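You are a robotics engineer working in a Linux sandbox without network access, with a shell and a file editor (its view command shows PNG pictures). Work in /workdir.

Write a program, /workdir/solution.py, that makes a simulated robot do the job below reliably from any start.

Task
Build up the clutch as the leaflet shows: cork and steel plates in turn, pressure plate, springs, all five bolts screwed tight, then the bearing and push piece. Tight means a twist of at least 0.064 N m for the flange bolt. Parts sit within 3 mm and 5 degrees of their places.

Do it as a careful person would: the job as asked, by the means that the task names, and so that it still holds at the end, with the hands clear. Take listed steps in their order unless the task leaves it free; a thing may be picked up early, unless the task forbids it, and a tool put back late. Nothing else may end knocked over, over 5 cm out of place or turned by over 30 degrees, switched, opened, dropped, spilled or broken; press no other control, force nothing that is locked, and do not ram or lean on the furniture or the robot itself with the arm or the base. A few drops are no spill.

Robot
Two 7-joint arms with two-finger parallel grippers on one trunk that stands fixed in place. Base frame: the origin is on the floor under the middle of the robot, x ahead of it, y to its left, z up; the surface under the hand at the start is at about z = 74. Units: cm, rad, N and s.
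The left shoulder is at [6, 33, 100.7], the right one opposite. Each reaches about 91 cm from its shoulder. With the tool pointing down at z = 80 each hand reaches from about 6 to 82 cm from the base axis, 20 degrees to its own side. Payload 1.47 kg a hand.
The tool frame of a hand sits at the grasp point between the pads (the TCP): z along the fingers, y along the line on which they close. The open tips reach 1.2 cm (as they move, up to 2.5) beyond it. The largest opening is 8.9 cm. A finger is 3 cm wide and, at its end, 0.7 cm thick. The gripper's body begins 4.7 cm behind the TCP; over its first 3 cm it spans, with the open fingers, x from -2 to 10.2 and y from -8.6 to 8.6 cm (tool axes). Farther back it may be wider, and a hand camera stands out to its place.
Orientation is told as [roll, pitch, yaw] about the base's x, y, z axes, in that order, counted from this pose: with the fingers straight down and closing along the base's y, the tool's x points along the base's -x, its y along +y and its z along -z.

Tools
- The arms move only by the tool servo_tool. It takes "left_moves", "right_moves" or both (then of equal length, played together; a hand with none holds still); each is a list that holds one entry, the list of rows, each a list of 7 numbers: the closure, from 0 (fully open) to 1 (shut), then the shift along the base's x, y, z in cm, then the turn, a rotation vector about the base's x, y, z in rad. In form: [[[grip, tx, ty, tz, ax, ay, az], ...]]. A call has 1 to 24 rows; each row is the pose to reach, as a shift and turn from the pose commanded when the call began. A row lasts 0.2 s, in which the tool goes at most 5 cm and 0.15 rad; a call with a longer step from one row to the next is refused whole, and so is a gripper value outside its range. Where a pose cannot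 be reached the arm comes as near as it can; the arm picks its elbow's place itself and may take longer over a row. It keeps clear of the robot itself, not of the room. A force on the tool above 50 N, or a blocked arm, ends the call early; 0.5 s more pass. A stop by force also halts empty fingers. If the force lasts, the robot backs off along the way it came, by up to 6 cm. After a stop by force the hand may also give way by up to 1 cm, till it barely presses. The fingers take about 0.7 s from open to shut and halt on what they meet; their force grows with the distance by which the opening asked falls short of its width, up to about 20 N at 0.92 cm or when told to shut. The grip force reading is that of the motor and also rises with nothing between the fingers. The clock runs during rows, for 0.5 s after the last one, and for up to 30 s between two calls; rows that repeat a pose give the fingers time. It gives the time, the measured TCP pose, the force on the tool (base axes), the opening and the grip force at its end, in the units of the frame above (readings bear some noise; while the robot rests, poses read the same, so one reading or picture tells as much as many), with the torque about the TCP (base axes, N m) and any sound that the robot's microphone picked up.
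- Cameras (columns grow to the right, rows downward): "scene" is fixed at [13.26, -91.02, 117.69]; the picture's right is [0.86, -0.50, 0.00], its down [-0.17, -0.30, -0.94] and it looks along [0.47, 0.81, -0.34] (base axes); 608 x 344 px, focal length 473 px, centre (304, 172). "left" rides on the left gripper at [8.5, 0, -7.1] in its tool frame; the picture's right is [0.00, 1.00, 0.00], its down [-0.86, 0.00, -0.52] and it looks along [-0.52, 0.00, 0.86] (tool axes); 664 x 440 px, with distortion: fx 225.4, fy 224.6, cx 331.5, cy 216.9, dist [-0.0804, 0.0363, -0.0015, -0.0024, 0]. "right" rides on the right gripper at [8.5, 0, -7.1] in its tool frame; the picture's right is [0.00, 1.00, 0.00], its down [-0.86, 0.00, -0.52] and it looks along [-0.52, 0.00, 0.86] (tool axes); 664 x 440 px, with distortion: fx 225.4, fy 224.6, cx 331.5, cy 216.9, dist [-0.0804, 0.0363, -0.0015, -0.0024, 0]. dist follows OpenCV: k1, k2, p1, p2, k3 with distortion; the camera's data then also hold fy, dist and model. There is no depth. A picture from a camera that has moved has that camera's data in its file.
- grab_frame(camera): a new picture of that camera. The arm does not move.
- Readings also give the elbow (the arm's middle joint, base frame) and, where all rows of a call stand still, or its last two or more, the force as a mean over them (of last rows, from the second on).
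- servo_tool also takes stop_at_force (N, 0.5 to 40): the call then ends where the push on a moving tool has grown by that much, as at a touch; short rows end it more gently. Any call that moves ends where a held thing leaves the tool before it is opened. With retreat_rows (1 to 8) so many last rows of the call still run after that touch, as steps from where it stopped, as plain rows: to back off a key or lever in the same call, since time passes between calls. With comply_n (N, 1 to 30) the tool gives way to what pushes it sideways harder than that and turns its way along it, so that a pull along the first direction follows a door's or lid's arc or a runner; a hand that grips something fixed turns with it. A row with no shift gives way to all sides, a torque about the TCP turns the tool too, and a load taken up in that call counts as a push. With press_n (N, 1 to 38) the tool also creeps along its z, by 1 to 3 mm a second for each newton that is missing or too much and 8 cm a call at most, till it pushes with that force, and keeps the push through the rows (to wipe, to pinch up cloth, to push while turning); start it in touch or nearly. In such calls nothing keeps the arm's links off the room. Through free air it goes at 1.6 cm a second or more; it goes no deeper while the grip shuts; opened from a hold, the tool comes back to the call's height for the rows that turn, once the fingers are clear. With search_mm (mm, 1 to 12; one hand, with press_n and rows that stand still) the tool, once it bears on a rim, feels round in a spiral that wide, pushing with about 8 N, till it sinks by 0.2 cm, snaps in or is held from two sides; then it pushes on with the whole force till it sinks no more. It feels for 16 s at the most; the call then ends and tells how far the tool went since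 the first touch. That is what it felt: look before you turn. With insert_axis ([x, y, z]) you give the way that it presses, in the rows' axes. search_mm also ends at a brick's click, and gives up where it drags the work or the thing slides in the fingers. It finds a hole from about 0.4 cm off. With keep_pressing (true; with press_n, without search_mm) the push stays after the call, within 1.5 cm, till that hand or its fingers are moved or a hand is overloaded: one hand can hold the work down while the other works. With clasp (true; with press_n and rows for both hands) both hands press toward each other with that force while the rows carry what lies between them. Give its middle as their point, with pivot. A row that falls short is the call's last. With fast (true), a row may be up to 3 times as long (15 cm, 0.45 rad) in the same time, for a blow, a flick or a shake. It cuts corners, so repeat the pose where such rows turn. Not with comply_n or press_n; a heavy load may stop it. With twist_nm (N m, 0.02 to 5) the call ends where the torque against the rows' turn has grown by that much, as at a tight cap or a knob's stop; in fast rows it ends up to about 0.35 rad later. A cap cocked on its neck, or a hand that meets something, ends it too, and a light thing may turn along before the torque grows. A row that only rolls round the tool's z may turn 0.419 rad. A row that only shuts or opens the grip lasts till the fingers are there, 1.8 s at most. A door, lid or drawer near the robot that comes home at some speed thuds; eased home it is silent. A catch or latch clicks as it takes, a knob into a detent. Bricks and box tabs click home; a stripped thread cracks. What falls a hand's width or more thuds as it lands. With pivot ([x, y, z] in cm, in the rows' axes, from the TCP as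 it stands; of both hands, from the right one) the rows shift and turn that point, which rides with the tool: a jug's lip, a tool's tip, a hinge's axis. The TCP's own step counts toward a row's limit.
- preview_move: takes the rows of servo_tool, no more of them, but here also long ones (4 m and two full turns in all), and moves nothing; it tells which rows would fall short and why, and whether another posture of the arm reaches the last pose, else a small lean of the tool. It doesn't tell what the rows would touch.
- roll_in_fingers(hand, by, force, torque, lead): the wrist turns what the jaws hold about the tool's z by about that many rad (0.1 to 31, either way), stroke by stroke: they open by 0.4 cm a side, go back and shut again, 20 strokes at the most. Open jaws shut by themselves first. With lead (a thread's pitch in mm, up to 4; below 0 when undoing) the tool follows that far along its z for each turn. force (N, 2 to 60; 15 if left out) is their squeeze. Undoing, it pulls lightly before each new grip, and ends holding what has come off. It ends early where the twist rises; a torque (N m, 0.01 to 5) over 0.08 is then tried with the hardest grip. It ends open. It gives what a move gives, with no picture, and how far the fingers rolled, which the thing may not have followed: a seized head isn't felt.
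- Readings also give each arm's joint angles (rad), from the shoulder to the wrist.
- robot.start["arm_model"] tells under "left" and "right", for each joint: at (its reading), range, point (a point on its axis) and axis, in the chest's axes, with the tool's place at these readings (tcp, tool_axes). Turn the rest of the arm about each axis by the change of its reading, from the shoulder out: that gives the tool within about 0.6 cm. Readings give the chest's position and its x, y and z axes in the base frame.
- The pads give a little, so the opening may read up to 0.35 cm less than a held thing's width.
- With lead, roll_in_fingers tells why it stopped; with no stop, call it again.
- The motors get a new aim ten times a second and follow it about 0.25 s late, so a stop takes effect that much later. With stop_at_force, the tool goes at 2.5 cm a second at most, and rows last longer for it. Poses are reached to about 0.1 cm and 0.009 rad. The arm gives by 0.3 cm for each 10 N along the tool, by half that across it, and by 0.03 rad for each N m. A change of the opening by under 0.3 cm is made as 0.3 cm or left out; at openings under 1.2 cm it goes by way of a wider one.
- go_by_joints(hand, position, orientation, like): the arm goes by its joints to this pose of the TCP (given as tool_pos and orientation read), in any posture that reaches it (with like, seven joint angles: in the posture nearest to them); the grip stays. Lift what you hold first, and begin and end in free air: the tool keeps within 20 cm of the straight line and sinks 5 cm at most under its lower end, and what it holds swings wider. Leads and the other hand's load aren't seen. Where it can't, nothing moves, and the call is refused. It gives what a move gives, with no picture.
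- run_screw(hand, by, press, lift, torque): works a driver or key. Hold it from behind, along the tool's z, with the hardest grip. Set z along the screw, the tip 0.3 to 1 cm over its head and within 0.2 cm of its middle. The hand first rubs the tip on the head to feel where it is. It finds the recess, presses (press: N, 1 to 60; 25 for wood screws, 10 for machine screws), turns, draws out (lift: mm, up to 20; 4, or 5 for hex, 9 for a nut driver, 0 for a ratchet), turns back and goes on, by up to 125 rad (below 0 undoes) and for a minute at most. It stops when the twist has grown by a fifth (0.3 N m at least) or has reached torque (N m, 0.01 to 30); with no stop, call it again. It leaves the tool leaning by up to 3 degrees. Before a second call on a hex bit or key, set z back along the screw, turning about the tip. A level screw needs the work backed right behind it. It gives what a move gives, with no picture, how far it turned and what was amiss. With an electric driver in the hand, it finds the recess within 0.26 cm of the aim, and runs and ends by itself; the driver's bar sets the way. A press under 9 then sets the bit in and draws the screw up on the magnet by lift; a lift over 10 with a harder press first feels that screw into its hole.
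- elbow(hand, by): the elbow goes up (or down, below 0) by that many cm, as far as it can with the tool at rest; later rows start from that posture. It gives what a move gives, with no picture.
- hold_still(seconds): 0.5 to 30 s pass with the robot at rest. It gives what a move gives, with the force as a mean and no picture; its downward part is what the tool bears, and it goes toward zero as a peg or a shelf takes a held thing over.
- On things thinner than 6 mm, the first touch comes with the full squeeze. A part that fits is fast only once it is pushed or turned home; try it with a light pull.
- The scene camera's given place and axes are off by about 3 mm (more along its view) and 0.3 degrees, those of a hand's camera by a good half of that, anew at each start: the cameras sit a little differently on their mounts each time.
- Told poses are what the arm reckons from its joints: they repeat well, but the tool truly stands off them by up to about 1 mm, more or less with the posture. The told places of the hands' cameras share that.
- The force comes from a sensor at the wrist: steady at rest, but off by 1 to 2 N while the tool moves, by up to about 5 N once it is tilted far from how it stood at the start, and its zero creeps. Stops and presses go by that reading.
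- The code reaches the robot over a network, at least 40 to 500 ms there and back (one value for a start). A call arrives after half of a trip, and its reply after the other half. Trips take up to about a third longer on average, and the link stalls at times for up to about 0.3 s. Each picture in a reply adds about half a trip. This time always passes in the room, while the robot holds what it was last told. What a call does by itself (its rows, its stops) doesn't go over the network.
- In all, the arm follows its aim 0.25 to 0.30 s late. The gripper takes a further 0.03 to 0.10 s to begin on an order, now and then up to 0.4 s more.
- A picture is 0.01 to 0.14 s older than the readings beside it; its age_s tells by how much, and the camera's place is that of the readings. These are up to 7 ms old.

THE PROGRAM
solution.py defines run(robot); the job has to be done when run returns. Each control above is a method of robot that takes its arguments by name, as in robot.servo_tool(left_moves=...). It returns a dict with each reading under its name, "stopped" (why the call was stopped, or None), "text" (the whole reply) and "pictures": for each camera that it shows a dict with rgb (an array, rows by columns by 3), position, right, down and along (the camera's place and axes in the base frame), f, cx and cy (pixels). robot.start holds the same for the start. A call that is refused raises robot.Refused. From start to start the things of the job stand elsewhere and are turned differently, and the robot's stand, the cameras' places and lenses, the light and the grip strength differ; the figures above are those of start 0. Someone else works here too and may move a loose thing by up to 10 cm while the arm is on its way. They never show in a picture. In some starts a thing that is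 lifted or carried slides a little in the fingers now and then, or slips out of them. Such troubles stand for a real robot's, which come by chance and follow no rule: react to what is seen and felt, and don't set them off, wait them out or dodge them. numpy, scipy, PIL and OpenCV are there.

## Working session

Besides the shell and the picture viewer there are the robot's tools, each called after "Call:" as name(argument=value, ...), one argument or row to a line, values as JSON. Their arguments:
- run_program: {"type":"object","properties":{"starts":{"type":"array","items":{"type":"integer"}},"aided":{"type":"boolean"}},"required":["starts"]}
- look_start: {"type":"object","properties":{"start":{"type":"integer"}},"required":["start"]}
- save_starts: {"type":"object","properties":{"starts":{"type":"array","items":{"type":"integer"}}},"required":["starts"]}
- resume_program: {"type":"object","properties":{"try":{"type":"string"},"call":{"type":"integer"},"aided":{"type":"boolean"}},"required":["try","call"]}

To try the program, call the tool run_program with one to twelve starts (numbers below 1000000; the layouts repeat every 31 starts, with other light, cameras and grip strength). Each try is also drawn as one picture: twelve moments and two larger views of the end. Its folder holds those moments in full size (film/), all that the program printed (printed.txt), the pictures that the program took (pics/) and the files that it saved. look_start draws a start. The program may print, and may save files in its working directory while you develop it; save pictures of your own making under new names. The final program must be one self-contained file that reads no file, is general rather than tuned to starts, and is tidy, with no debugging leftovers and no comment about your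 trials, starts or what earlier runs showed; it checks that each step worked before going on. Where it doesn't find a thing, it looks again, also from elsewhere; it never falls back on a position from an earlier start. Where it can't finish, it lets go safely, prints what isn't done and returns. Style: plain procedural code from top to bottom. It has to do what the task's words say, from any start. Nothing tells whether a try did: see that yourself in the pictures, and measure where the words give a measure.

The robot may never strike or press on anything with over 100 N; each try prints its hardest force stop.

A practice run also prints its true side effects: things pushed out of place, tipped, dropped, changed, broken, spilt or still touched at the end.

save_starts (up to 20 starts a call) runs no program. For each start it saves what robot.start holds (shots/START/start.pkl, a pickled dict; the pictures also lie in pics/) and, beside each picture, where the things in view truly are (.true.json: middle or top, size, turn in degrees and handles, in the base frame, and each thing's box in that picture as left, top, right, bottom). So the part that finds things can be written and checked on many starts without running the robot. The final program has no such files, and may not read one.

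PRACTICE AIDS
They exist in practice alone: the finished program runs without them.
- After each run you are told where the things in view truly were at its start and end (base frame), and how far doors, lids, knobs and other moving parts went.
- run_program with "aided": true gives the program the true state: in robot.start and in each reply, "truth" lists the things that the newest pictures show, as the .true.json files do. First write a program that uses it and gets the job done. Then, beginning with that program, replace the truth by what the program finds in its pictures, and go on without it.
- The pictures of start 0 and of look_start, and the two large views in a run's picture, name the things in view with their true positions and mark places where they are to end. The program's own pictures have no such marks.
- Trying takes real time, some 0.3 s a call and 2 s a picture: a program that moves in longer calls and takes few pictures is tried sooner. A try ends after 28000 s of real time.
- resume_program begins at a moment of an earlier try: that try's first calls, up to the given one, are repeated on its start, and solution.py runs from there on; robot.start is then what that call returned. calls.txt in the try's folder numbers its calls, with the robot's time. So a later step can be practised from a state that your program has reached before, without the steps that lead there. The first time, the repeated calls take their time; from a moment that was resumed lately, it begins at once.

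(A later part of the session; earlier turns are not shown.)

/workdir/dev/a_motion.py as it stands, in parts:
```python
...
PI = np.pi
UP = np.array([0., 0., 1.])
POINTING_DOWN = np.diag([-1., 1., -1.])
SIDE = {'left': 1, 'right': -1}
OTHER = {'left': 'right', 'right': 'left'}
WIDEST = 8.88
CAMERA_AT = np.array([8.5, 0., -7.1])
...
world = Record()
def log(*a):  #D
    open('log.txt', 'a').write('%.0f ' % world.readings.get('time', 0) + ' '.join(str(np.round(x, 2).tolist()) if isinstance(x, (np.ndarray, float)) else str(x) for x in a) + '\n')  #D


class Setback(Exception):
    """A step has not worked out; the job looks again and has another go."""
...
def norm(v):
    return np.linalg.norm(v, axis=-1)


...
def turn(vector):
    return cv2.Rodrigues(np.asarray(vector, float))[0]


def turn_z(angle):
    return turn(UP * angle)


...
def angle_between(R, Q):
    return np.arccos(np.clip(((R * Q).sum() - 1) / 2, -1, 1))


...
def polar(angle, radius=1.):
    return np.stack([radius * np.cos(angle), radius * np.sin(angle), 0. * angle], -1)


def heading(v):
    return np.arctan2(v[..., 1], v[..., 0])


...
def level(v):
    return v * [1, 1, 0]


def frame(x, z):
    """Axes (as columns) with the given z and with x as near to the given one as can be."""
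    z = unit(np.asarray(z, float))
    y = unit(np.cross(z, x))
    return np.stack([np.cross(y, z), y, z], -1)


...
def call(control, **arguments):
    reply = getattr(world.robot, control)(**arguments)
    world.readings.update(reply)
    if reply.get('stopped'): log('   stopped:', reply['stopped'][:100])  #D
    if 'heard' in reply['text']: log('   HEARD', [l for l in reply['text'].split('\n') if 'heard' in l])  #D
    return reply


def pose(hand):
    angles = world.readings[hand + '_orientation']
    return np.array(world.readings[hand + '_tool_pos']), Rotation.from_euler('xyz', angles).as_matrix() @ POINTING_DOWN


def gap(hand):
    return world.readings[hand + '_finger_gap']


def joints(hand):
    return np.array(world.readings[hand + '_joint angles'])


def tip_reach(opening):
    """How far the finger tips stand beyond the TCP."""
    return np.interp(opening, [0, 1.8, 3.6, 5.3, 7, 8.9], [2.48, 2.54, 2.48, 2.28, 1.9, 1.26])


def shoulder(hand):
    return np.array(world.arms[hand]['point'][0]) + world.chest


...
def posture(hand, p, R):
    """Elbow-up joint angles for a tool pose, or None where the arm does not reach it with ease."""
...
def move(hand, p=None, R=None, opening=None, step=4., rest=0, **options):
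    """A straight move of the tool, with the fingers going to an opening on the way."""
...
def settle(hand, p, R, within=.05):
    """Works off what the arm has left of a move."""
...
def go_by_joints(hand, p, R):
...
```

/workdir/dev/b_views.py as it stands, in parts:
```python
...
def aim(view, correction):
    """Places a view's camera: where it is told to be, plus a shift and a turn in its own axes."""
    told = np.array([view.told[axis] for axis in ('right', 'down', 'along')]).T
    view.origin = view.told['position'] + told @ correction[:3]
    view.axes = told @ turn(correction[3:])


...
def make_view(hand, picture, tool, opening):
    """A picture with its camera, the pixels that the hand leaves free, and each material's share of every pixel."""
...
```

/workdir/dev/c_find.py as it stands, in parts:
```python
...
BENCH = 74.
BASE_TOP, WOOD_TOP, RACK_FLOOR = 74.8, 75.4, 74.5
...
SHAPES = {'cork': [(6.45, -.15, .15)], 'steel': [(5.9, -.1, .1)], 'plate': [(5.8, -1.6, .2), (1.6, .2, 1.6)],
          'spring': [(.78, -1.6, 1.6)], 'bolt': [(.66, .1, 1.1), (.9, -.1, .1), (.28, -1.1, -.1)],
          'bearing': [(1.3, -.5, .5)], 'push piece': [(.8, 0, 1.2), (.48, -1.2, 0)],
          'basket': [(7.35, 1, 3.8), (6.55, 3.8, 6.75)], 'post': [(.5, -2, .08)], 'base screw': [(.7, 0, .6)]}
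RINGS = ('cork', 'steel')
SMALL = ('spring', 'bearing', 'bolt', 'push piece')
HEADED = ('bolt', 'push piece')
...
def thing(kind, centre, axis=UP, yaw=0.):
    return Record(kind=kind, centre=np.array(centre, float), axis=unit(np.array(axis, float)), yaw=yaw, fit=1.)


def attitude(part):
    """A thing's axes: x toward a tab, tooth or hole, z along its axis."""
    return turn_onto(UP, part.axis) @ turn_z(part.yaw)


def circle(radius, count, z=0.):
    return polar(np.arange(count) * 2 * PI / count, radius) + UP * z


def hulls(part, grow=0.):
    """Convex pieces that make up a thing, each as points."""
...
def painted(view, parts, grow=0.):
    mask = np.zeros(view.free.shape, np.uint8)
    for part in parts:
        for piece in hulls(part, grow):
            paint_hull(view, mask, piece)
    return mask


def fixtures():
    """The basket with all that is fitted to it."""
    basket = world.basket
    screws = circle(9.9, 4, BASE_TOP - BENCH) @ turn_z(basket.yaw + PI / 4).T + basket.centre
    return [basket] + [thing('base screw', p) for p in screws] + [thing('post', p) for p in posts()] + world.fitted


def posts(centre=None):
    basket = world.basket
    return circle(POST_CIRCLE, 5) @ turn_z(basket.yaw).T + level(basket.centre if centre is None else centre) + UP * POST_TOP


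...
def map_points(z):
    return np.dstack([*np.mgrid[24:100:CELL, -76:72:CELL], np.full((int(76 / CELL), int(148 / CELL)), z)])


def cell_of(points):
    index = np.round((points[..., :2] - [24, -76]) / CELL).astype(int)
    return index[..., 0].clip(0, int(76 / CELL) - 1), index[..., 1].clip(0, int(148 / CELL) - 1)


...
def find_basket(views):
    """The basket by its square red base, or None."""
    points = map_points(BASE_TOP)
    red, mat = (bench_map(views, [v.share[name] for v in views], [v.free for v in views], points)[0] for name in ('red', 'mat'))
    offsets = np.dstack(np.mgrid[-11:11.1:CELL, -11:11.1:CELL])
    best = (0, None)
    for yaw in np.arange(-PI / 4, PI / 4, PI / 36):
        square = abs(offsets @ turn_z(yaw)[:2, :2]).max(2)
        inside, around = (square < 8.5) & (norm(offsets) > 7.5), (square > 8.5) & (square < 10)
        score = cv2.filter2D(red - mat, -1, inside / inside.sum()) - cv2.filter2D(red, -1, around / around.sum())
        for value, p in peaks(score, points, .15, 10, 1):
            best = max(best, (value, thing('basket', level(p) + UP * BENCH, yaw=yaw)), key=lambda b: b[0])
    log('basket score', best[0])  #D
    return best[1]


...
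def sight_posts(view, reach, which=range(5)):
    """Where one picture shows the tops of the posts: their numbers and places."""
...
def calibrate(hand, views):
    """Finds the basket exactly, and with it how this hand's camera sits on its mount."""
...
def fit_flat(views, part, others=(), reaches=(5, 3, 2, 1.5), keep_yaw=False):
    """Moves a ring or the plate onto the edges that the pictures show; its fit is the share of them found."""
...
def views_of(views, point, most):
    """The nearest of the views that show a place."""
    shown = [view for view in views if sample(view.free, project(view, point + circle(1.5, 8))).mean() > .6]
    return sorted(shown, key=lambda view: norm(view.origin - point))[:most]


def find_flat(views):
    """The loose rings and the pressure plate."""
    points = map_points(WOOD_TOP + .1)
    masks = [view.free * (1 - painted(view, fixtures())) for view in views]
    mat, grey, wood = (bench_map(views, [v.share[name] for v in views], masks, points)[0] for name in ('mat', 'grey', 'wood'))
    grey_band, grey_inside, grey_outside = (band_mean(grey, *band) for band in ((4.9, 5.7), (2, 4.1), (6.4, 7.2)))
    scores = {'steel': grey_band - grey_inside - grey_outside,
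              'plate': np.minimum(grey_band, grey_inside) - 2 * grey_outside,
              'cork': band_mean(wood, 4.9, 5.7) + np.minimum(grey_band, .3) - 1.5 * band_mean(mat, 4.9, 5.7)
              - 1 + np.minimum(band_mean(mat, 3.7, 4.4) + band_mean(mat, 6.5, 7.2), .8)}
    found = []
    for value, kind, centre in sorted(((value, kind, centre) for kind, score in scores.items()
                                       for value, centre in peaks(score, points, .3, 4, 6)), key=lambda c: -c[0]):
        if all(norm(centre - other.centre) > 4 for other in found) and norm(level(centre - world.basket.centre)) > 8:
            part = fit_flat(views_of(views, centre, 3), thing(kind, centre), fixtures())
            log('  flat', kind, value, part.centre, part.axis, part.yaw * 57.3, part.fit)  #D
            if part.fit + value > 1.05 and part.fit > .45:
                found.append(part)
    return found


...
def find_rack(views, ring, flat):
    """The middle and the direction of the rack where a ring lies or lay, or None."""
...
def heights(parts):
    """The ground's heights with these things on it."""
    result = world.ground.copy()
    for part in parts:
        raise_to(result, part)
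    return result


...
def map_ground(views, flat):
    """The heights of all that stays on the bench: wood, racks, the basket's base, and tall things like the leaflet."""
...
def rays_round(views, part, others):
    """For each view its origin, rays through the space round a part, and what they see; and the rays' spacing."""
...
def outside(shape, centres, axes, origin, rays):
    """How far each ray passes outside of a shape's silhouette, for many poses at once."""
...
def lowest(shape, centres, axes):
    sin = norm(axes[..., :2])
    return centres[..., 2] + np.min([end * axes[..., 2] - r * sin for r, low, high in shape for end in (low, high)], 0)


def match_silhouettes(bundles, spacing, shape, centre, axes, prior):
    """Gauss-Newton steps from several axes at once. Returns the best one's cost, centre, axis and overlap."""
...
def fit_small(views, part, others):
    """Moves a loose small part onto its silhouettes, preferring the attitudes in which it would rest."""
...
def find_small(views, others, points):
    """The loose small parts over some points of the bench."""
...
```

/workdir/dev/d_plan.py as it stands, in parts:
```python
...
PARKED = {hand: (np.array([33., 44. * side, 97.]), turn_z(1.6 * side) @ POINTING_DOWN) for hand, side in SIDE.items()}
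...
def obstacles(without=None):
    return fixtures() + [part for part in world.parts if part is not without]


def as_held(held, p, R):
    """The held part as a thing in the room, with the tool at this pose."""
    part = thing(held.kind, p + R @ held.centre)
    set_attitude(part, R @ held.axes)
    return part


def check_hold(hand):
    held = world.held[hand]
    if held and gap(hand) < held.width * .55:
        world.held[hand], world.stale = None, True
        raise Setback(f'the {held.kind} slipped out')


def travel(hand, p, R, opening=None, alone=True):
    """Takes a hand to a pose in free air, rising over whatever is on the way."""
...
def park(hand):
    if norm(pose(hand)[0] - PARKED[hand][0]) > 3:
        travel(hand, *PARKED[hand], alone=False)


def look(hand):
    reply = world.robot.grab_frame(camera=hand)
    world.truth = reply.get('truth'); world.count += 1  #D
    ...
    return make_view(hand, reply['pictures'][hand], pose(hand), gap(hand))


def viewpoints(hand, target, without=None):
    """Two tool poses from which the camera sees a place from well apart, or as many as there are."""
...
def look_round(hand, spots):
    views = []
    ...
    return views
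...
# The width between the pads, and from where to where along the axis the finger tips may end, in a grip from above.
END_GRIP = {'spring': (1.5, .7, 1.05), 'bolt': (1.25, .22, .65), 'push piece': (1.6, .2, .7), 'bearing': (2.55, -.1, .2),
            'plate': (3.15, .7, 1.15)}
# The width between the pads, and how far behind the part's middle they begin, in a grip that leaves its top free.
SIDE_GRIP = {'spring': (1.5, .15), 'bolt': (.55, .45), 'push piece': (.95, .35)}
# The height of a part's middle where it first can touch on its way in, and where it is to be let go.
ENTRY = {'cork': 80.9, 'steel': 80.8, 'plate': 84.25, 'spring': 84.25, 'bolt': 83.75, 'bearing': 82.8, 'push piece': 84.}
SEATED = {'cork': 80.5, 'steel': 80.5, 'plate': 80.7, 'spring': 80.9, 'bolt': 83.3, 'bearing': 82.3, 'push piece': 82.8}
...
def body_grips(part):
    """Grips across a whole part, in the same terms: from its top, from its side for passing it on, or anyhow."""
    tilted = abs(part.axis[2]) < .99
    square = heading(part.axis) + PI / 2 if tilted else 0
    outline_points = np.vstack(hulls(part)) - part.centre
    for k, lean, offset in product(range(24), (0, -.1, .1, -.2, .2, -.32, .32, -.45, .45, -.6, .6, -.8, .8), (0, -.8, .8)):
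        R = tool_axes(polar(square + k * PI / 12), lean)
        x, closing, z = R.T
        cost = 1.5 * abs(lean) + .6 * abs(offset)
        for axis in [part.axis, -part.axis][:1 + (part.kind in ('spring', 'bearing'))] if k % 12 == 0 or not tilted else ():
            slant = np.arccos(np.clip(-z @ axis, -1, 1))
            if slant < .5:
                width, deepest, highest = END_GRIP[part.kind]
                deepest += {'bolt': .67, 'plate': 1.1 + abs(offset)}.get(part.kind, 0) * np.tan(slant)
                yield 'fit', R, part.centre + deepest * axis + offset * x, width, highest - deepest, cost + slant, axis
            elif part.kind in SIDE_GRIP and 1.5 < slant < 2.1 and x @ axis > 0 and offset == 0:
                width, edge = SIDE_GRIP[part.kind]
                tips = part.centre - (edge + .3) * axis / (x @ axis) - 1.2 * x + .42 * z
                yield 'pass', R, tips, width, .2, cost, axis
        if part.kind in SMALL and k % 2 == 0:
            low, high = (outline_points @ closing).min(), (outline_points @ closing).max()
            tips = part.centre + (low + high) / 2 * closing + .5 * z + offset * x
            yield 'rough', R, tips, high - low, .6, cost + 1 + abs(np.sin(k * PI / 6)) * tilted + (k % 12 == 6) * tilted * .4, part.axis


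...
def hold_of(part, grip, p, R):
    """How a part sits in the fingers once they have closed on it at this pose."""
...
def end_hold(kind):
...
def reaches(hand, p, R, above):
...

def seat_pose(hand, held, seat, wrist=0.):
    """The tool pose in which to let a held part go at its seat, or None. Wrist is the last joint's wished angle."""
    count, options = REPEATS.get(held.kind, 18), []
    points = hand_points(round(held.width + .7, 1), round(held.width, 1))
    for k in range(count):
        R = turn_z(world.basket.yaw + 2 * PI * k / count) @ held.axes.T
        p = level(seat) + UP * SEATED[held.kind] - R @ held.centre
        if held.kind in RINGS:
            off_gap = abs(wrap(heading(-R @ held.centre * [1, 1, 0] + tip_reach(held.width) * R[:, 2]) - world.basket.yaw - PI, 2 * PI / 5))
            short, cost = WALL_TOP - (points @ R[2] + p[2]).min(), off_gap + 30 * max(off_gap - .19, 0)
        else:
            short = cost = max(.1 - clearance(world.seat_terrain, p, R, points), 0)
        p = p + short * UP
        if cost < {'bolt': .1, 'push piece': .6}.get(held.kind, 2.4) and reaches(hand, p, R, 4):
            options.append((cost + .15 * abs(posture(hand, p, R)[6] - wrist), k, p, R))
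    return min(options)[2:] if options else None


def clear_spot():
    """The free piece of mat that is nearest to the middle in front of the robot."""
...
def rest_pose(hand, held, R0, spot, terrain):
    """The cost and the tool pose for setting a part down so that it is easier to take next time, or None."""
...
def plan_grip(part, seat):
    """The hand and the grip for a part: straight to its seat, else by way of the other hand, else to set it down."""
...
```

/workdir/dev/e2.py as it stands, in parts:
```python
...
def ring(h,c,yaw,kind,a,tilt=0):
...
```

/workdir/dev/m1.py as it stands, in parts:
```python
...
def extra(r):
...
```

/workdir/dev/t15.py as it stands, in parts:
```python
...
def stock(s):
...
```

```bash
cd /workdir/dev; python - <<'EOF'
s=open('d_plan.py').read()
s=s.replace("'push piece': (1.6, .2, .7)","'push piece': (1.6, .5, .8)")
s=s.replace("SIDE_GRIP = {'spring': (1.5, .15)","SIDE_GRIP = {'spring': (1.5, -.1)")
s=s.replace("            if slant < .5:","            if slant < .65:")
s=s.replace("(0, -.1, .1, -.2, .2, -.32, .32, -.45, .45, -.6, .6, -.8, .8)","(0, -.1, .1, -.2, .2, -.3, .3, -.4, .4, -.5, .5, -.62, .62, -.8, .8)")
s=s.replace("tips = part.centre + (low + high) / 2 * closing + .5 * z + offset * x","tips = part.centre + (low + high) / 2 * closing + .5 * z + offset * x + .6 * UP * max(part.axis[2], 0) * (part.kind in HEADED)")
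s=s.replace("'push piece': .6}","'push piece': 1.}")
open('d_plan.py','w').write(s)
EOF
cat > e_job.py <<'EOF'


# ---------------------------------------------------------------- taking stock

def truth_of(kind, p):  #D
    names = {'cork': 'cork', 'steel': 'steel', 'plate': 'pressure', 'spring': 'spring', 'bolt': 'bolt', 'bearing': 'bearing', 'push piece': 'push'}  #D
    found = [t for t in world.truth or [] if names[kind] in t['name'] and norm(np.array(t['centre']) - p) < 3]  #D
    t = found and min(found, key=lambda t: norm(np.array(t['centre']) - p))  #D
    return 'TRUTH %s yaw %d tilt %d' % (np.round(np.array(t['centre']) - p, 2).tolist(), t['yaw'], t['tilt']) if t else ''  #D
def tell(what, part):  #D
    log(what, part.kind, part.centre, 'tilt %d yaw %d fit %.2f pic %d' % (np.degrees(np.arccos(min(part.axis[2], 1))), np.degrees(part.yaw), part.fit, world.count), truth_of(part.kind, part.centre))  #D
def survey_views(middle):
    """Pictures from straight above the bench; their places vary from round to round."""
    views, shift = [], 5 * polar(2.4 * world.surveys) * (world.surveys > 0)
    R = turn_z(PI) @ turn([0, .547, 0]) @ POINTING_DOWN
    for hand in sorted(SIDE, key=lambda hand: -norm(pose(hand)[0] - PARKED[hand][0])):
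        for x, y in ((-12, 40), (9, 40), (9, 13), (-12, 13)):
            p = np.array([middle[0] + x, middle[1] * .6 + y * SIDE[hand], 103]) + shift - R @ CAMERA_AT
            if posture(hand, p, R) is not None:
                travel(hand, p, R, 2.8)
                views.append(look(hand))
    world.surveys += 1
    return views


def map_bench(views):
    flat = find_flat(views)
    rings = [part for part in flat if part.kind in RINGS]
    places = rings + [rack for rack in world.racks if all(norm(level(rack.centre - ring.centre)) > 4 for ring in rings)]
    racks = [find_rack(views_of(views, level(place.centre) + WOOD_TOP * UP, 3), place, flat) for place in places]
    world.racks = [rack for rack in racks if rack]
    map_ground(views, flat)
    world.parts = flat


def survey(views=None):
    """Looks over the whole bench and lists the loose parts anew."""
    views = views or survey_views(world.basket.centre)
    map_bench(views)
    small = find_small(views, obstacles(), map_points(BENCH))
    world.parts += [part for part in small if part.fit > .5 + .1 * max(abs(part.centre[1] - world.basket.centre[1]) - 50, 0)]
    world.stale = False
    log('SURVEY', *['%s%s' % (part.kind[:3], np.round(part.centre[:2]).astype(int).tolist()) for part in world.parts])  #D


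def get_bearings():
    """Finds the basket, calibrates both hand cameras on its posts and takes stock. False if there is no basket."""
    first = [make_view(hand, world.readings['pictures'][hand], pose(hand), gap(hand)) for hand in SIDE]
    for hand in SIDE:
        if not go_by_joints(hand, PARKED[hand][0] + 2 * UP, PARKED[hand][1]):
            park(hand)
    basket = find_basket(first)
    for _ in range(3):
        views = survey_views(basket.centre if basket else np.array([60., 0, 0]))
        world.basket = basket = find_basket(views)
        if not basket:
            continue
        map_bench(views)
        for hand in ('right', 'left'):
            near = views_of([view for view in views if view.hand == hand], posts().mean(0), 2)
            if calibrate(hand, look_round(hand, viewpoints(hand, posts().mean(0))[1]) + near):
                world.centre[hand] = world.basket.centre.copy()
        if len(world.centre) == 2:
            world.basket.centre = (world.centre['left'] + world.centre['right']) / 2
            for view in views:
                aim(view, world.correction[view.hand])
            survey(views)
            return True
    return False


def forget(part):
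    world.parts = [other for other in world.parts if other is not part]


def inspect(part, hand):
    """Looks closely at a small part and at what lies round it. Returns the part as it is now, and the pictures."""
    cost, spots = viewpoints(hand, part.centre, part)
    if cost > 2.6:
        other_cost, other_spots = viewpoints(OTHER[hand], part.centre, part)
        if other_cost < cost - .5:
            hand, spots = OTHER[hand], other_spots
    views = look_round(hand, spots)
    if not views:
        forget(part)
        raise Setback(f'the {part.kind} cannot be seen')
    world.parts = [other for other in world.parts if other.kind not in SMALL or norm(other.centre - part.centre) > 3]
    x, y = cell_of(part.centre)
    found = find_small(views, obstacles(), map_points(BENCH)[max(x - 26, 0):x + 27, max(y - 26, 0):y + 27])
    world.parts += [other for other in found if other.fit > .55]
    alike = [other for other in found if other.fit > .55 and other.kind == part.kind]
    if not alike:
        log('   not found; saw', [(o.kind, o.centre.round(1).tolist(), round(o.fit, 2)) for o in found], 'pic', world.count)  #D
        raise Setback(f'the {part.kind} is not where it was')
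    return min(alike, key=lambda other: norm(other.centre - part.centre)), views


def look_again(hand, part, views):
    """Refines a part's place with one more picture; it must still be there."""
    views.append(look(hand))
    before = part.centre
    if part.kind in SMALL:
        bundles, spacing = rays_round(views[-1:], part, obstacles(part))
        shown = len(bundles[0][2]) and (outside(SHAPES[part.kind][:1], before[None], part.axis[None], *bundles[0][:2])[0] < 0)
        there = np.sum(shown) * spacing ** 2 < .8 or bundles[0][2][shown].mean() > .5
        fit_small(views, part, obstacles(part))
    else:
        there = fit_flat(views[-1:], part, obstacles(part)).fit > .55
    tell(' hover', part)  #D
    if not there or norm(part.centre - before) > 1.5:
        forget(part)
        world.stale = True
        raise Setback(f'the {part.kind} has moved')


# ---------------------------------------------------------------- handling

def lower(hand, p, R, step=.2, force=3):
    """Goes gently to a pose; returns how far short of it a touch stopped the hand."""
    stopped = move(hand, p, R, step=step, stop_at_force=force)['stopped']
    check_hold(hand)
    return float(norm(pose(hand)[0] - p)) if stopped else 0.


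def let_go(hand, by=.8):
    held, world.held[hand] = world.held[hand], None
    move(hand, opening=max(gap(hand) + by, 1.6), rest=1)
    return held


def pick(part, seat):
    """Takes a part up. Returns the hand, and whether it is to seat it, pass it on or set it down."""
    views, plan = [], plan_grip(part, seat)
    if part.kind in SMALL:
        part, views = inspect(part, plan[0] if plan else 'left' if part.centre[1] > 0 else 'right')
        tell(' seen', part)  #D
        plan = plan_grip(part, seat)
    for _ in range(3):
        if not plan:
            part.tries += 1
            return None, part
        hand, grip, purpose = plan
        hover = grip.p + UP * (1.3 + max(np.vstack(hulls(part))[:, 2].max() - grip.p[2] + tip_reach(grip.width), 0) + 1.5 * norm(grip.R[:2, 2]))
        if views and views[-1].hand == hand and norm(pose(hand)[0] - hover) < 1.2 and angle_between(pose(hand)[1], grip.R) < .3:
            break
        travel(hand, hover, grip.R, grip.opening)
        look_again(hand, part, views)
        plan = plan_grip(part, seat)
    else:
        if not plan:
            return None, part
        hand, grip, purpose = plan
        travel(hand, grip.p + 4 * UP, grip.R, grip.opening)
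    log(' grip', hand, grip.use, purpose, 'lean %.2f cost %.1f open %.1f' % (np.arccos(-grip.R[2, 2]), grip.cost, grip.opening), grip.p)  #D
    world.failed_grips.append((grip.p, grip.R))
    part.tries += 1
    move(hand, level(grip.p) + UP * max(pose(hand)[0][2] - .8, grip.p[2] + 1), grip.R, grip.opening)
    settle(hand, level(grip.p) + UP * pose(hand)[0][2], grip.R, .07)
    short = lower(hand, grip.p, grip.R, .3)
    if short < .3:
        p, R = pose(hand)
        move(hand, opening=0)
    log(' shut', 'short', short, 'gap', gap(hand), 'of', grip.width, pose(hand)[0] - grip.p, world.readings[hand + '_contact_force'])  #D
    if short >= .3 or not grip.width * .55 < gap(hand) < grip.width + .45:
        move(hand, opening=grip.opening)
        move(hand, pose(hand)[0] + 3 * UP)
        raise Setback(f'the grip on the {part.kind} failed')
    world.failed_grips.pop()
    forget(part)
    world.held[hand] = hold_of(part, grip, p, R)
    world.held[hand].width = gap(hand)
    move(hand, p + 3.5 * UP, R, step=.7)
    check_hold(hand)
    return hand, purpose


def measure_hold(hand, view):
    """Corrects, from a picture of this hand's camera, how the part sits in the fingers."""
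    held, (p, R) = world.held[hand], view.tool
    part = as_held(held, p, R)
    tell('  expected', part)  #D
    if held.kind in SMALL:
        start, axis = part.centre, part.axis
        bundles, spacing = rays_round([view], part, obstacles())

        def prior(centres, axes):
            return np.hstack([(centres - start) @ R * [1.5, 12, 8], (axes - axis) @ R * [10, 30, 10]])

        if len(bundles[0][2]) > 150:
            _, part.centre, part.axis, part.fit = match_silhouettes(bundles, spacing, SHAPES[held.kind], start, axis[None], prior)
    else:
        fit_flat([view], part, reaches=(7, 4, 2.5, 1.5), keep_yaw=True)
    tell('  measured', part)  #D
    if part.fit > .5 and held.kind not in SMALL:
        held.centre, held.axes = R.T @ (part.centre - p), R.T @ attitude(part)


def pass_over(giver):
    """Hands a part that is held by its side to the other hand, which takes it by its top."""
    held, taker, meeting = world.held[giver], OTHER[giver], np.array([41., 0., 90.])
    half = np.arccos(-held.axes[2, 2]) / 2
    giving, taking = (np.array([0, -SIDE[hand] * np.sin(half), -np.cos(half)]) for hand in (giver, taker))
    R, Q = frame(-taking, giving), frame([-1, 0, 0], taking)
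    travel(giver, meeting - R @ held.centre, R)
    settle(giver, meeting - R @ held.centre, R, .08)
    measure_hold(giver, look(giver))
    wanted = end_hold(held.kind)
    p = as_held(held, *pose(giver)).centre - Q @ wanted.centre
    travel(taker, p - 5 * taking, Q, wanted.width + 1.4, alone=False)
    move(taker, p - 1.6 * taking, Q, step=1.5)
    settle(taker, p - 1.6 * taking, Q, .07)
    short = lower(taker, p, Q, .3, 4)
    wanted.centre = pose(taker)[1].T @ (as_held(held, *pose(giver)).centre - pose(taker)[0]) * [1, 0, 1]
    move(taker, opening=0)
    log(' pass', 'short', short, pose(taker)[0] - p, 'gap', gap(taker), world.readings[taker + '_contact_force'])  #D
    taken = abs(gap(taker) - wanted.width) < .3
    if taken:
        world.held[taker] = wanted
        let_go(giver, 1.4)
    leaver = giver if taken else taker
    if not taken:
        move(taker, opening=wanted.width + 1.4)
    move(leaver, pose(leaver)[0] - 6 * pose(leaver)[1][:, 2], step=1.5)
    park(leaver)
    if not taken:
        raise Setback(f'the {held.kind} was not taken over')
    check_hold(taker)
    return taker


def set_down(hand):
    """Lays the held part on free mat where both hands reach it."""
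    held = world.held[hand]
    rest = rest_pose(hand, held, pose(hand)[1], clear_spot(), heights(obstacles()))
    if not rest:
        R = turn_z(heading(clear_spot() - shoulder(hand)) + PI) @ POINTING_DOWN
        rest = 0, clear_spot() + UP * (8 if held.kind in SMALL else 12), R
    _, p, R = rest
    travel(hand, p + 2 * UP, R)
    lower(hand, p - .1 * UP, R, .25)
    part = as_held(let_go(hand, 1.4), *pose(hand))
    part.centre[2] += BENCH - lowest(SHAPES[part.kind], part.centre, part.axis)
    move(hand, pose(hand)[0] + 4 * UP, step=1.5)
    world.parts.append(part)
    log(' set down', part.kind, part.centre, part.axis)  #D
    return part


def seat_offset(hand, view):
    """Where this picture shows the basket, against where it is thought to be."""
    held = as_held(world.held[hand], *view.tool)
    view.free = view.free * (1 - painted(view, [held] + [part for part in world.fitted if part.kind == 'bolt'], .1))
    numbers, places = sight_posts(view, .45)
    shift = np.median(places - posts()[numbers], 0) if len(numbers) else world.centre[hand] - world.basket.centre
    log('  posts', numbers, shift, world.centre[hand] - world.basket.centre)  #D
    return shift


def feel_in(hand, p, R, entry):
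    """Lowers a part to p, feeling round for the way in if it stops at the height where it would enter."""
    needed = min(.6, (entry - p[2]) / 2)
    for offset in np.vstack([np.zeros(3), circle(.14, 5), circle(.28, 9), circle(.42, 12)]):
        above = level(p + offset) + UP * (entry + .45)
        move(hand, above, R)
        settle(hand, above, R)
        short = lower(hand, p + offset, R, .15, 2.5)
        log('  feel', offset[:2], 'depth', entry - pose(hand)[0][2], 'short', short, world.readings[hand + '_contact_force'])  #D
        if short == 0 or pose(hand)[0][2] < entry - needed:
            return
        move(hand, pose(hand)[0] + .6 * UP)
    raise Setback(f'the {world.held[hand].kind} does not go in')


def seat_part(hand, seat):
    """Brings the held part over its seat, puts it in and lets go."""
    held = world.held[hand]
    if held.kind not in SMALL:
        measure_hold(hand, look(hand))
    shift = world.centre[hand] - world.basket.centre
    for aimed in (False, True):
        world.seat_terrain = heights(fixtures())
        found = seat_pose(hand, held, seat, joints(hand)[6] * (held.kind != 'bolt' or aimed), 3 if aimed else .15)
        if not found:
            raise Setback(f'the {held.kind} is held askew')
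        p, R = found[0] + shift, found[1]
        entry = ENTRY[held.kind] - (R @ held.centre)[2]
        hover = level(p) + UP * (max(entry, p[2]) + (1.3 if held.kind not in RINGS else 3))
        if not aimed:
            travel(hand, hover, R)
            view = look(hand)
            measure_hold(hand, view)
            shift = seat_offset(hand, view)
    if angle_between(pose(hand)[1], R) > .25:
        travel(hand, hover, R)
    log(' seat', hand, p, 'entry', entry, 'lean %.2f q7 %.1f' % (np.arccos(-R[2, 2]), joints(hand)[6]))  #D
    if held.kind == 'bolt':
        settle(hand, level(p) + UP * (entry + .4), R)
        lower(hand, level(p) + UP * (entry + .1), R, .1)
        reply = move(hand, rest=4, press_n=6, search_mm=4, insert_axis=[0, 0, -1])
        check_hold(hand)
        log('  search depth', entry - pose(hand)[0][2], pose(hand)[0] - p, [l for l in reply['text'].split('\n') if 'first touch' in l])  #D
        if not reply['stopped'] or pose(hand)[0][2] > entry - .15:
            raise Setback('the bolt does not find its hole')
    elif p[2] > entry - .15:
        settle(hand, p + UP, R)
        short = lower(hand, p - .15 * UP * (held.kind in RINGS), R, .15, 2.5)
        log('  lowered', short, pose(hand)[0] - p)  #D
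    else:
        feel_in(hand, p, R, entry)
    let_go(hand, .7)
    move(hand, pose(hand)[0] + 3.5 * UP, step=1.2)
    return shift


def tighten(hand, seat):
    """Screws the bolt that stands in a post's bore tight."""
    for hand in (hand, OTHER[hand]):
        p = level(seat + world.centre[hand] - world.basket.centre) + UP * (SEATED['bolt'] + .3 + tip_reach(1.2))
        R = turn_z(heading(p - shoulder(hand)) + PI) @ POINTING_DOWN
        if reaches(hand, p, R, 2):
            break
    travel(hand, p + 2.5 * UP, R, 2.6)
    view = look(hand)
    settle(hand, p + 1.2 * UP, R)
    short = lower(hand, p, R)
    log(' screw', hand, 'short', short, joints(hand)[6])  #D
    for _ in range(3):
        reply = call('roll_in_fingers', hand=hand, by=31, lead=1., torque=.1)
        log('  rolled', [l[:200] for l in reply['text'].split('\n') if 'roll' in l], pose(hand)[0] - p, gap(hand))  #D
        if reply['stopped']:
            break
    world.closure[hand] = 1 - gap(hand) / WIDEST
    move(hand, pose(hand)[0] + 3 * UP, step=1.5)
    return 'twist' in (reply['stopped'] or '')


def lying_on(ring):
    """A small part that would be lifted with a ring or the plate, or None."""
    inner, outer = (0, 5.8) if ring.kind == 'plate' else (4.5, 6.05)
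    for part in world.parts:
        if part.kind in SMALL:
            points = (np.vstack([*hulls(part), part.centre]) - ring.centre) @ attitude(ring)
            if ((norm(points[:, :2]) > inner) & (norm(points[:, :2]) < outer) & (points[:, 2] > 0)).any():
                return part


def choose(kind):
    """The loose part of a kind that promises the least trouble, or None."""
    def trouble(part):
        distance = norm(part.centre - world.basket.centre) / 100
        return part.tries + distance + (1 - part.fit) * 2 + (bool(lying_on(part)) if kind not in SMALL else 1 - abs(part.axis[2]))
    return min((part for part in world.parts if part.kind == kind), key=trouble, default=None)


def attempt(kind, seat):
    """One go at fitting a part of this kind; False if it only served to get ready for the next."""
    if world.stale or not choose(kind):
        survey()
    part = choose(kind)
    if not part:
        raise Setback(f'no {kind} is to be seen')
    log('TRY', kind, part.centre, part.tries)  #D
    in_the_way = lying_on(part) if kind not in SMALL else None
    hand, purpose = pick(in_the_way or part, None if in_the_way else seat)
    if hand is None:
        near = [other for other in world.parts if other.kind in SMALL and 0 < norm(other.centre - purpose.centre) < 9]
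        if not near:
            raise Setback(f'there is no room to grip the {kind}')
        hand, purpose = pick(min(near, key=lambda other: other.tries + norm(other.centre - purpose.centre) / 9), None)
        if hand is None:
            raise Setback(f'there is no room to grip the {kind}')
    if purpose == 'rest':
        set_down(hand)
        return False
    if purpose == 'pass':
        hand = pass_over(hand)
    seat_part(hand, seat)
    look(hand)  #D
    tell(' done', thing(kind, level(seat) + UP * {'cork': 79, 'steel': 79, 'bolt': 83.3}.get(kind, SEATED[kind])))  #D
    if kind == 'bolt' and not tighten(hand, seat):
        raise Setback('the bolt did not get tight')
    if kind not in RINGS:
        world.fitted.append(thing(kind, level(seat) + UP * (82.75 if kind == 'bolt' else SEATED[kind]), yaw=world.basket.yaw))
    return True


def empty_hands():
    for hand in SIDE:
        if world.held[hand]:
            move(hand, pose(hand)[0] + 3 * UP, step=1.5)
            set_down(hand)


def fit(kind, seat):
    for _ in range(12):
        try:
            empty_hands()
            if attempt(kind, seat):
                return True
        except Setback as setback:
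            print('Trying again:', setback)
            log('SETBACK', setback)  #D
    return False


def run(robot):
    vars(world).update(
        robot=robot, readings=dict(robot.start), arms=robot.start['arm_model'], chest=np.array(robot.start['chest position']),
        closure=dict.fromkeys(SIDE, 0.), held=dict.fromkeys(SIDE), correction=dict.fromkeys(SIDE, np.zeros(6)),
        mat_colour=dict.fromkeys(SIDE, (-.32, -.12, 80)), centre={}, ground=None, racks=[], parts=[], fitted=[],
        failed_grips=[], surveys=0, stale=True)
    world.meta, world.count, world.truth = [], 0, None  #D
    if not get_bearings():
        print('Not done: the clutch basket was not found.')
        return
    middle = world.basket.centre
    steps = [(kind, middle) for kind in ['cork', 'steel'] * 3 + ['cork', 'plate']]
    steps += [(kind, post) for kind in ('spring', 'bolt') for post in posts()]
    steps += [('bearing', middle), ('push piece', middle)]
    for number, (kind, seat) in enumerate(steps):
        log('== STEP', number, kind)  #D
        if not fit(kind, seat):
            print('Not done:', ', '.join(kind for kind, _ in steps[number:]))
            break
        world.stale |= kind == 'plate'
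    else:
        print('The clutch is built up.')
    empty_hands()
    for hand in SIDE:
        park(hand)
EOF
python - <<'EOF'
s=open('d_plan.py').read()
s=s.replace('''def seat_pose(hand, held, seat, wrist=0.):
    """The tool pose in which to let a held part go at its seat, or None. Wrist is the last joint's wished angle."""''','''def seat_pose(hand, held, seat, wrist=0., firmly=.15):
    """The tool pose in which to let a held part go at its seat, or None. Wrist is the last joint's wished angle."""''')
s=s.replace("cost + .15 * abs(posture","cost + firmly * abs(posture")
open('d_plan.py','w').write(s)
s=open('c_find.py').read()
s=s.replace("yaw=yaw, fit=1.)","yaw=yaw, fit=1., tries=0)")
s=s.replace("            log('  flat', kind, value, part.centre, part.axis, part.yaw * 57.3, part.fit)  #D\n","")
import re
s=re.sub(r" *log\('  small'.*\n","",s)
s=s.replace("    log('basket score', best[0])  #D\n","")
open('c_find.py','w').write(s)
EOF
cat > build.sh <<'EOF'
#!/bin/sh
# usage: build.sh [final | extra.py]
cd /workdir/dev
if [ "$1" = final ]; then cat a_motion.py b_views.py c_find.py d_plan.py e_job.py | grep -v '#D$' > ../solution.py
else cat a_motion.py b_views.py c_find.py d_plan.py e_job.py $1 > ../solution.py; fi
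python -m py_compile ../solution.py; wc -l ../solution.py; python -m pyflakes ../solution.py 2>/dev/null
EOF
chmod +x build.sh; ./build.sh
```

```text
1521 ../solution.py
```

Call:
run_program(
  starts=[5],
  aided=true,
)

```text
start 5: the program ran to its end; ended at 799 s after 483 calls; force stops 0; side effects: none; picture: runs/016_start5/film.png
truly, at the start (base frame, cm): cork friction plate middle [51.3, 25.7, 75.5], turned -88.0 degrees; steel clutch plate middle [53.8, -13.0, 75.5], turned -80.0 degrees; cork friction plate middle [50.8, 41.7, 75.5], turned -62.0 degrees; steel clutch plate middle [53.6, -29.0, 75.5], turned -58.0 degrees; cork friction plate middle [67.2, 26.2, 75.5], turned -35.0 degrees; steel clutch plate middle [82.0, -31.9, 75.5], turned -42.0 degrees; cork friction plate middle [66.8, 42.2, 75.5], turned -10.0 degrees; pressure plate middle [73.3, -14.6, 75.6], turned -85.0 degrees; clutch spring middle [58.9, 13.1, 76.4], turned -64.0 degrees; clutch spring middle [52.1, 33.3, 76.1], turned 130.0 degrees; clutch spring middle [59.0, 38.7, 75.6], turned 174.0 degrees; clutch spring middle [50.9, 25.7, 75.2], turned 40.0 degrees; clutch spring middle [50.2, -3.0, 74.7], turned -83.0 degrees; release bearing middle [76.1, 34.7, 74.5], turned -153.0 degrees; push piece middle [82.0, 1.0, 75.4], turned -90.0 degrees; flange bolt middle [49.3, 11.8, 74.9], turned 7.0 degrees
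truly, at the end (base frame, cm): cork friction plate middle [61.5, 5.0, 78.6], turned -180.0 degrees; cork friction plate middle [61.5, 5.0, 79.5], turned -45.0 degrees; cork friction plate middle [61.5, 5.0, 78.1], turned -45.0 degrees; cork friction plate middle [61.5, 4.9, 79.1], turned -135.0 degrees; pressure plate middle [61.5, 5.0, 80.7], turned -90.0 degrees; clutch spring middle [59.2, 6.6, 80.9], turned 119.0 degrees; clutch spring middle [62.4, 7.7, 80.9], turned 142.0 degrees; clutch spring middle [50.9, 25.7, 75.2], turned 40.0 degrees; clutch spring middle [42.1, -0.1, 74.7], turned -90.0 degrees; release bearing middle [76.1, 34.7, 74.5], turned -153.0 degrees; flange bolt middle [49.3, 11.8, 74.9], turned 7.0 degrees; flange bolt middle [74.0, 9.0, 75.5], turned -90.0 degrees; flange bolt middle [74.0, 1.0, 75.5], turned -90.0 degrees; flange bolt middle [74.0, -3.0, 75.5], turned -90.0 degrees; ribbed board middle [51.1, 33.7, 74.7], turned -88.0 degrees; ribbed board middle [53.7, -21.0, 74.7], turned -91.0 degrees
Trying again: a place is out of reach
Trying again: a place is out of reach
Trying again: a place is out of reach
Trying again: a place is out of reach
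Trying again: a place is out of reach
Trying again: a place is out of reach
Trying again: a place is out of reach
Trying again: a place is out of reach
Trying again: a place is out of reach
Trying again: a place is out of reach
Trying again: a place is out of reach
Trying again: a place is out of reach
Not done: spring, spring, bolt, bolt, bolt, bolt, bolt, bearing, push piece
```

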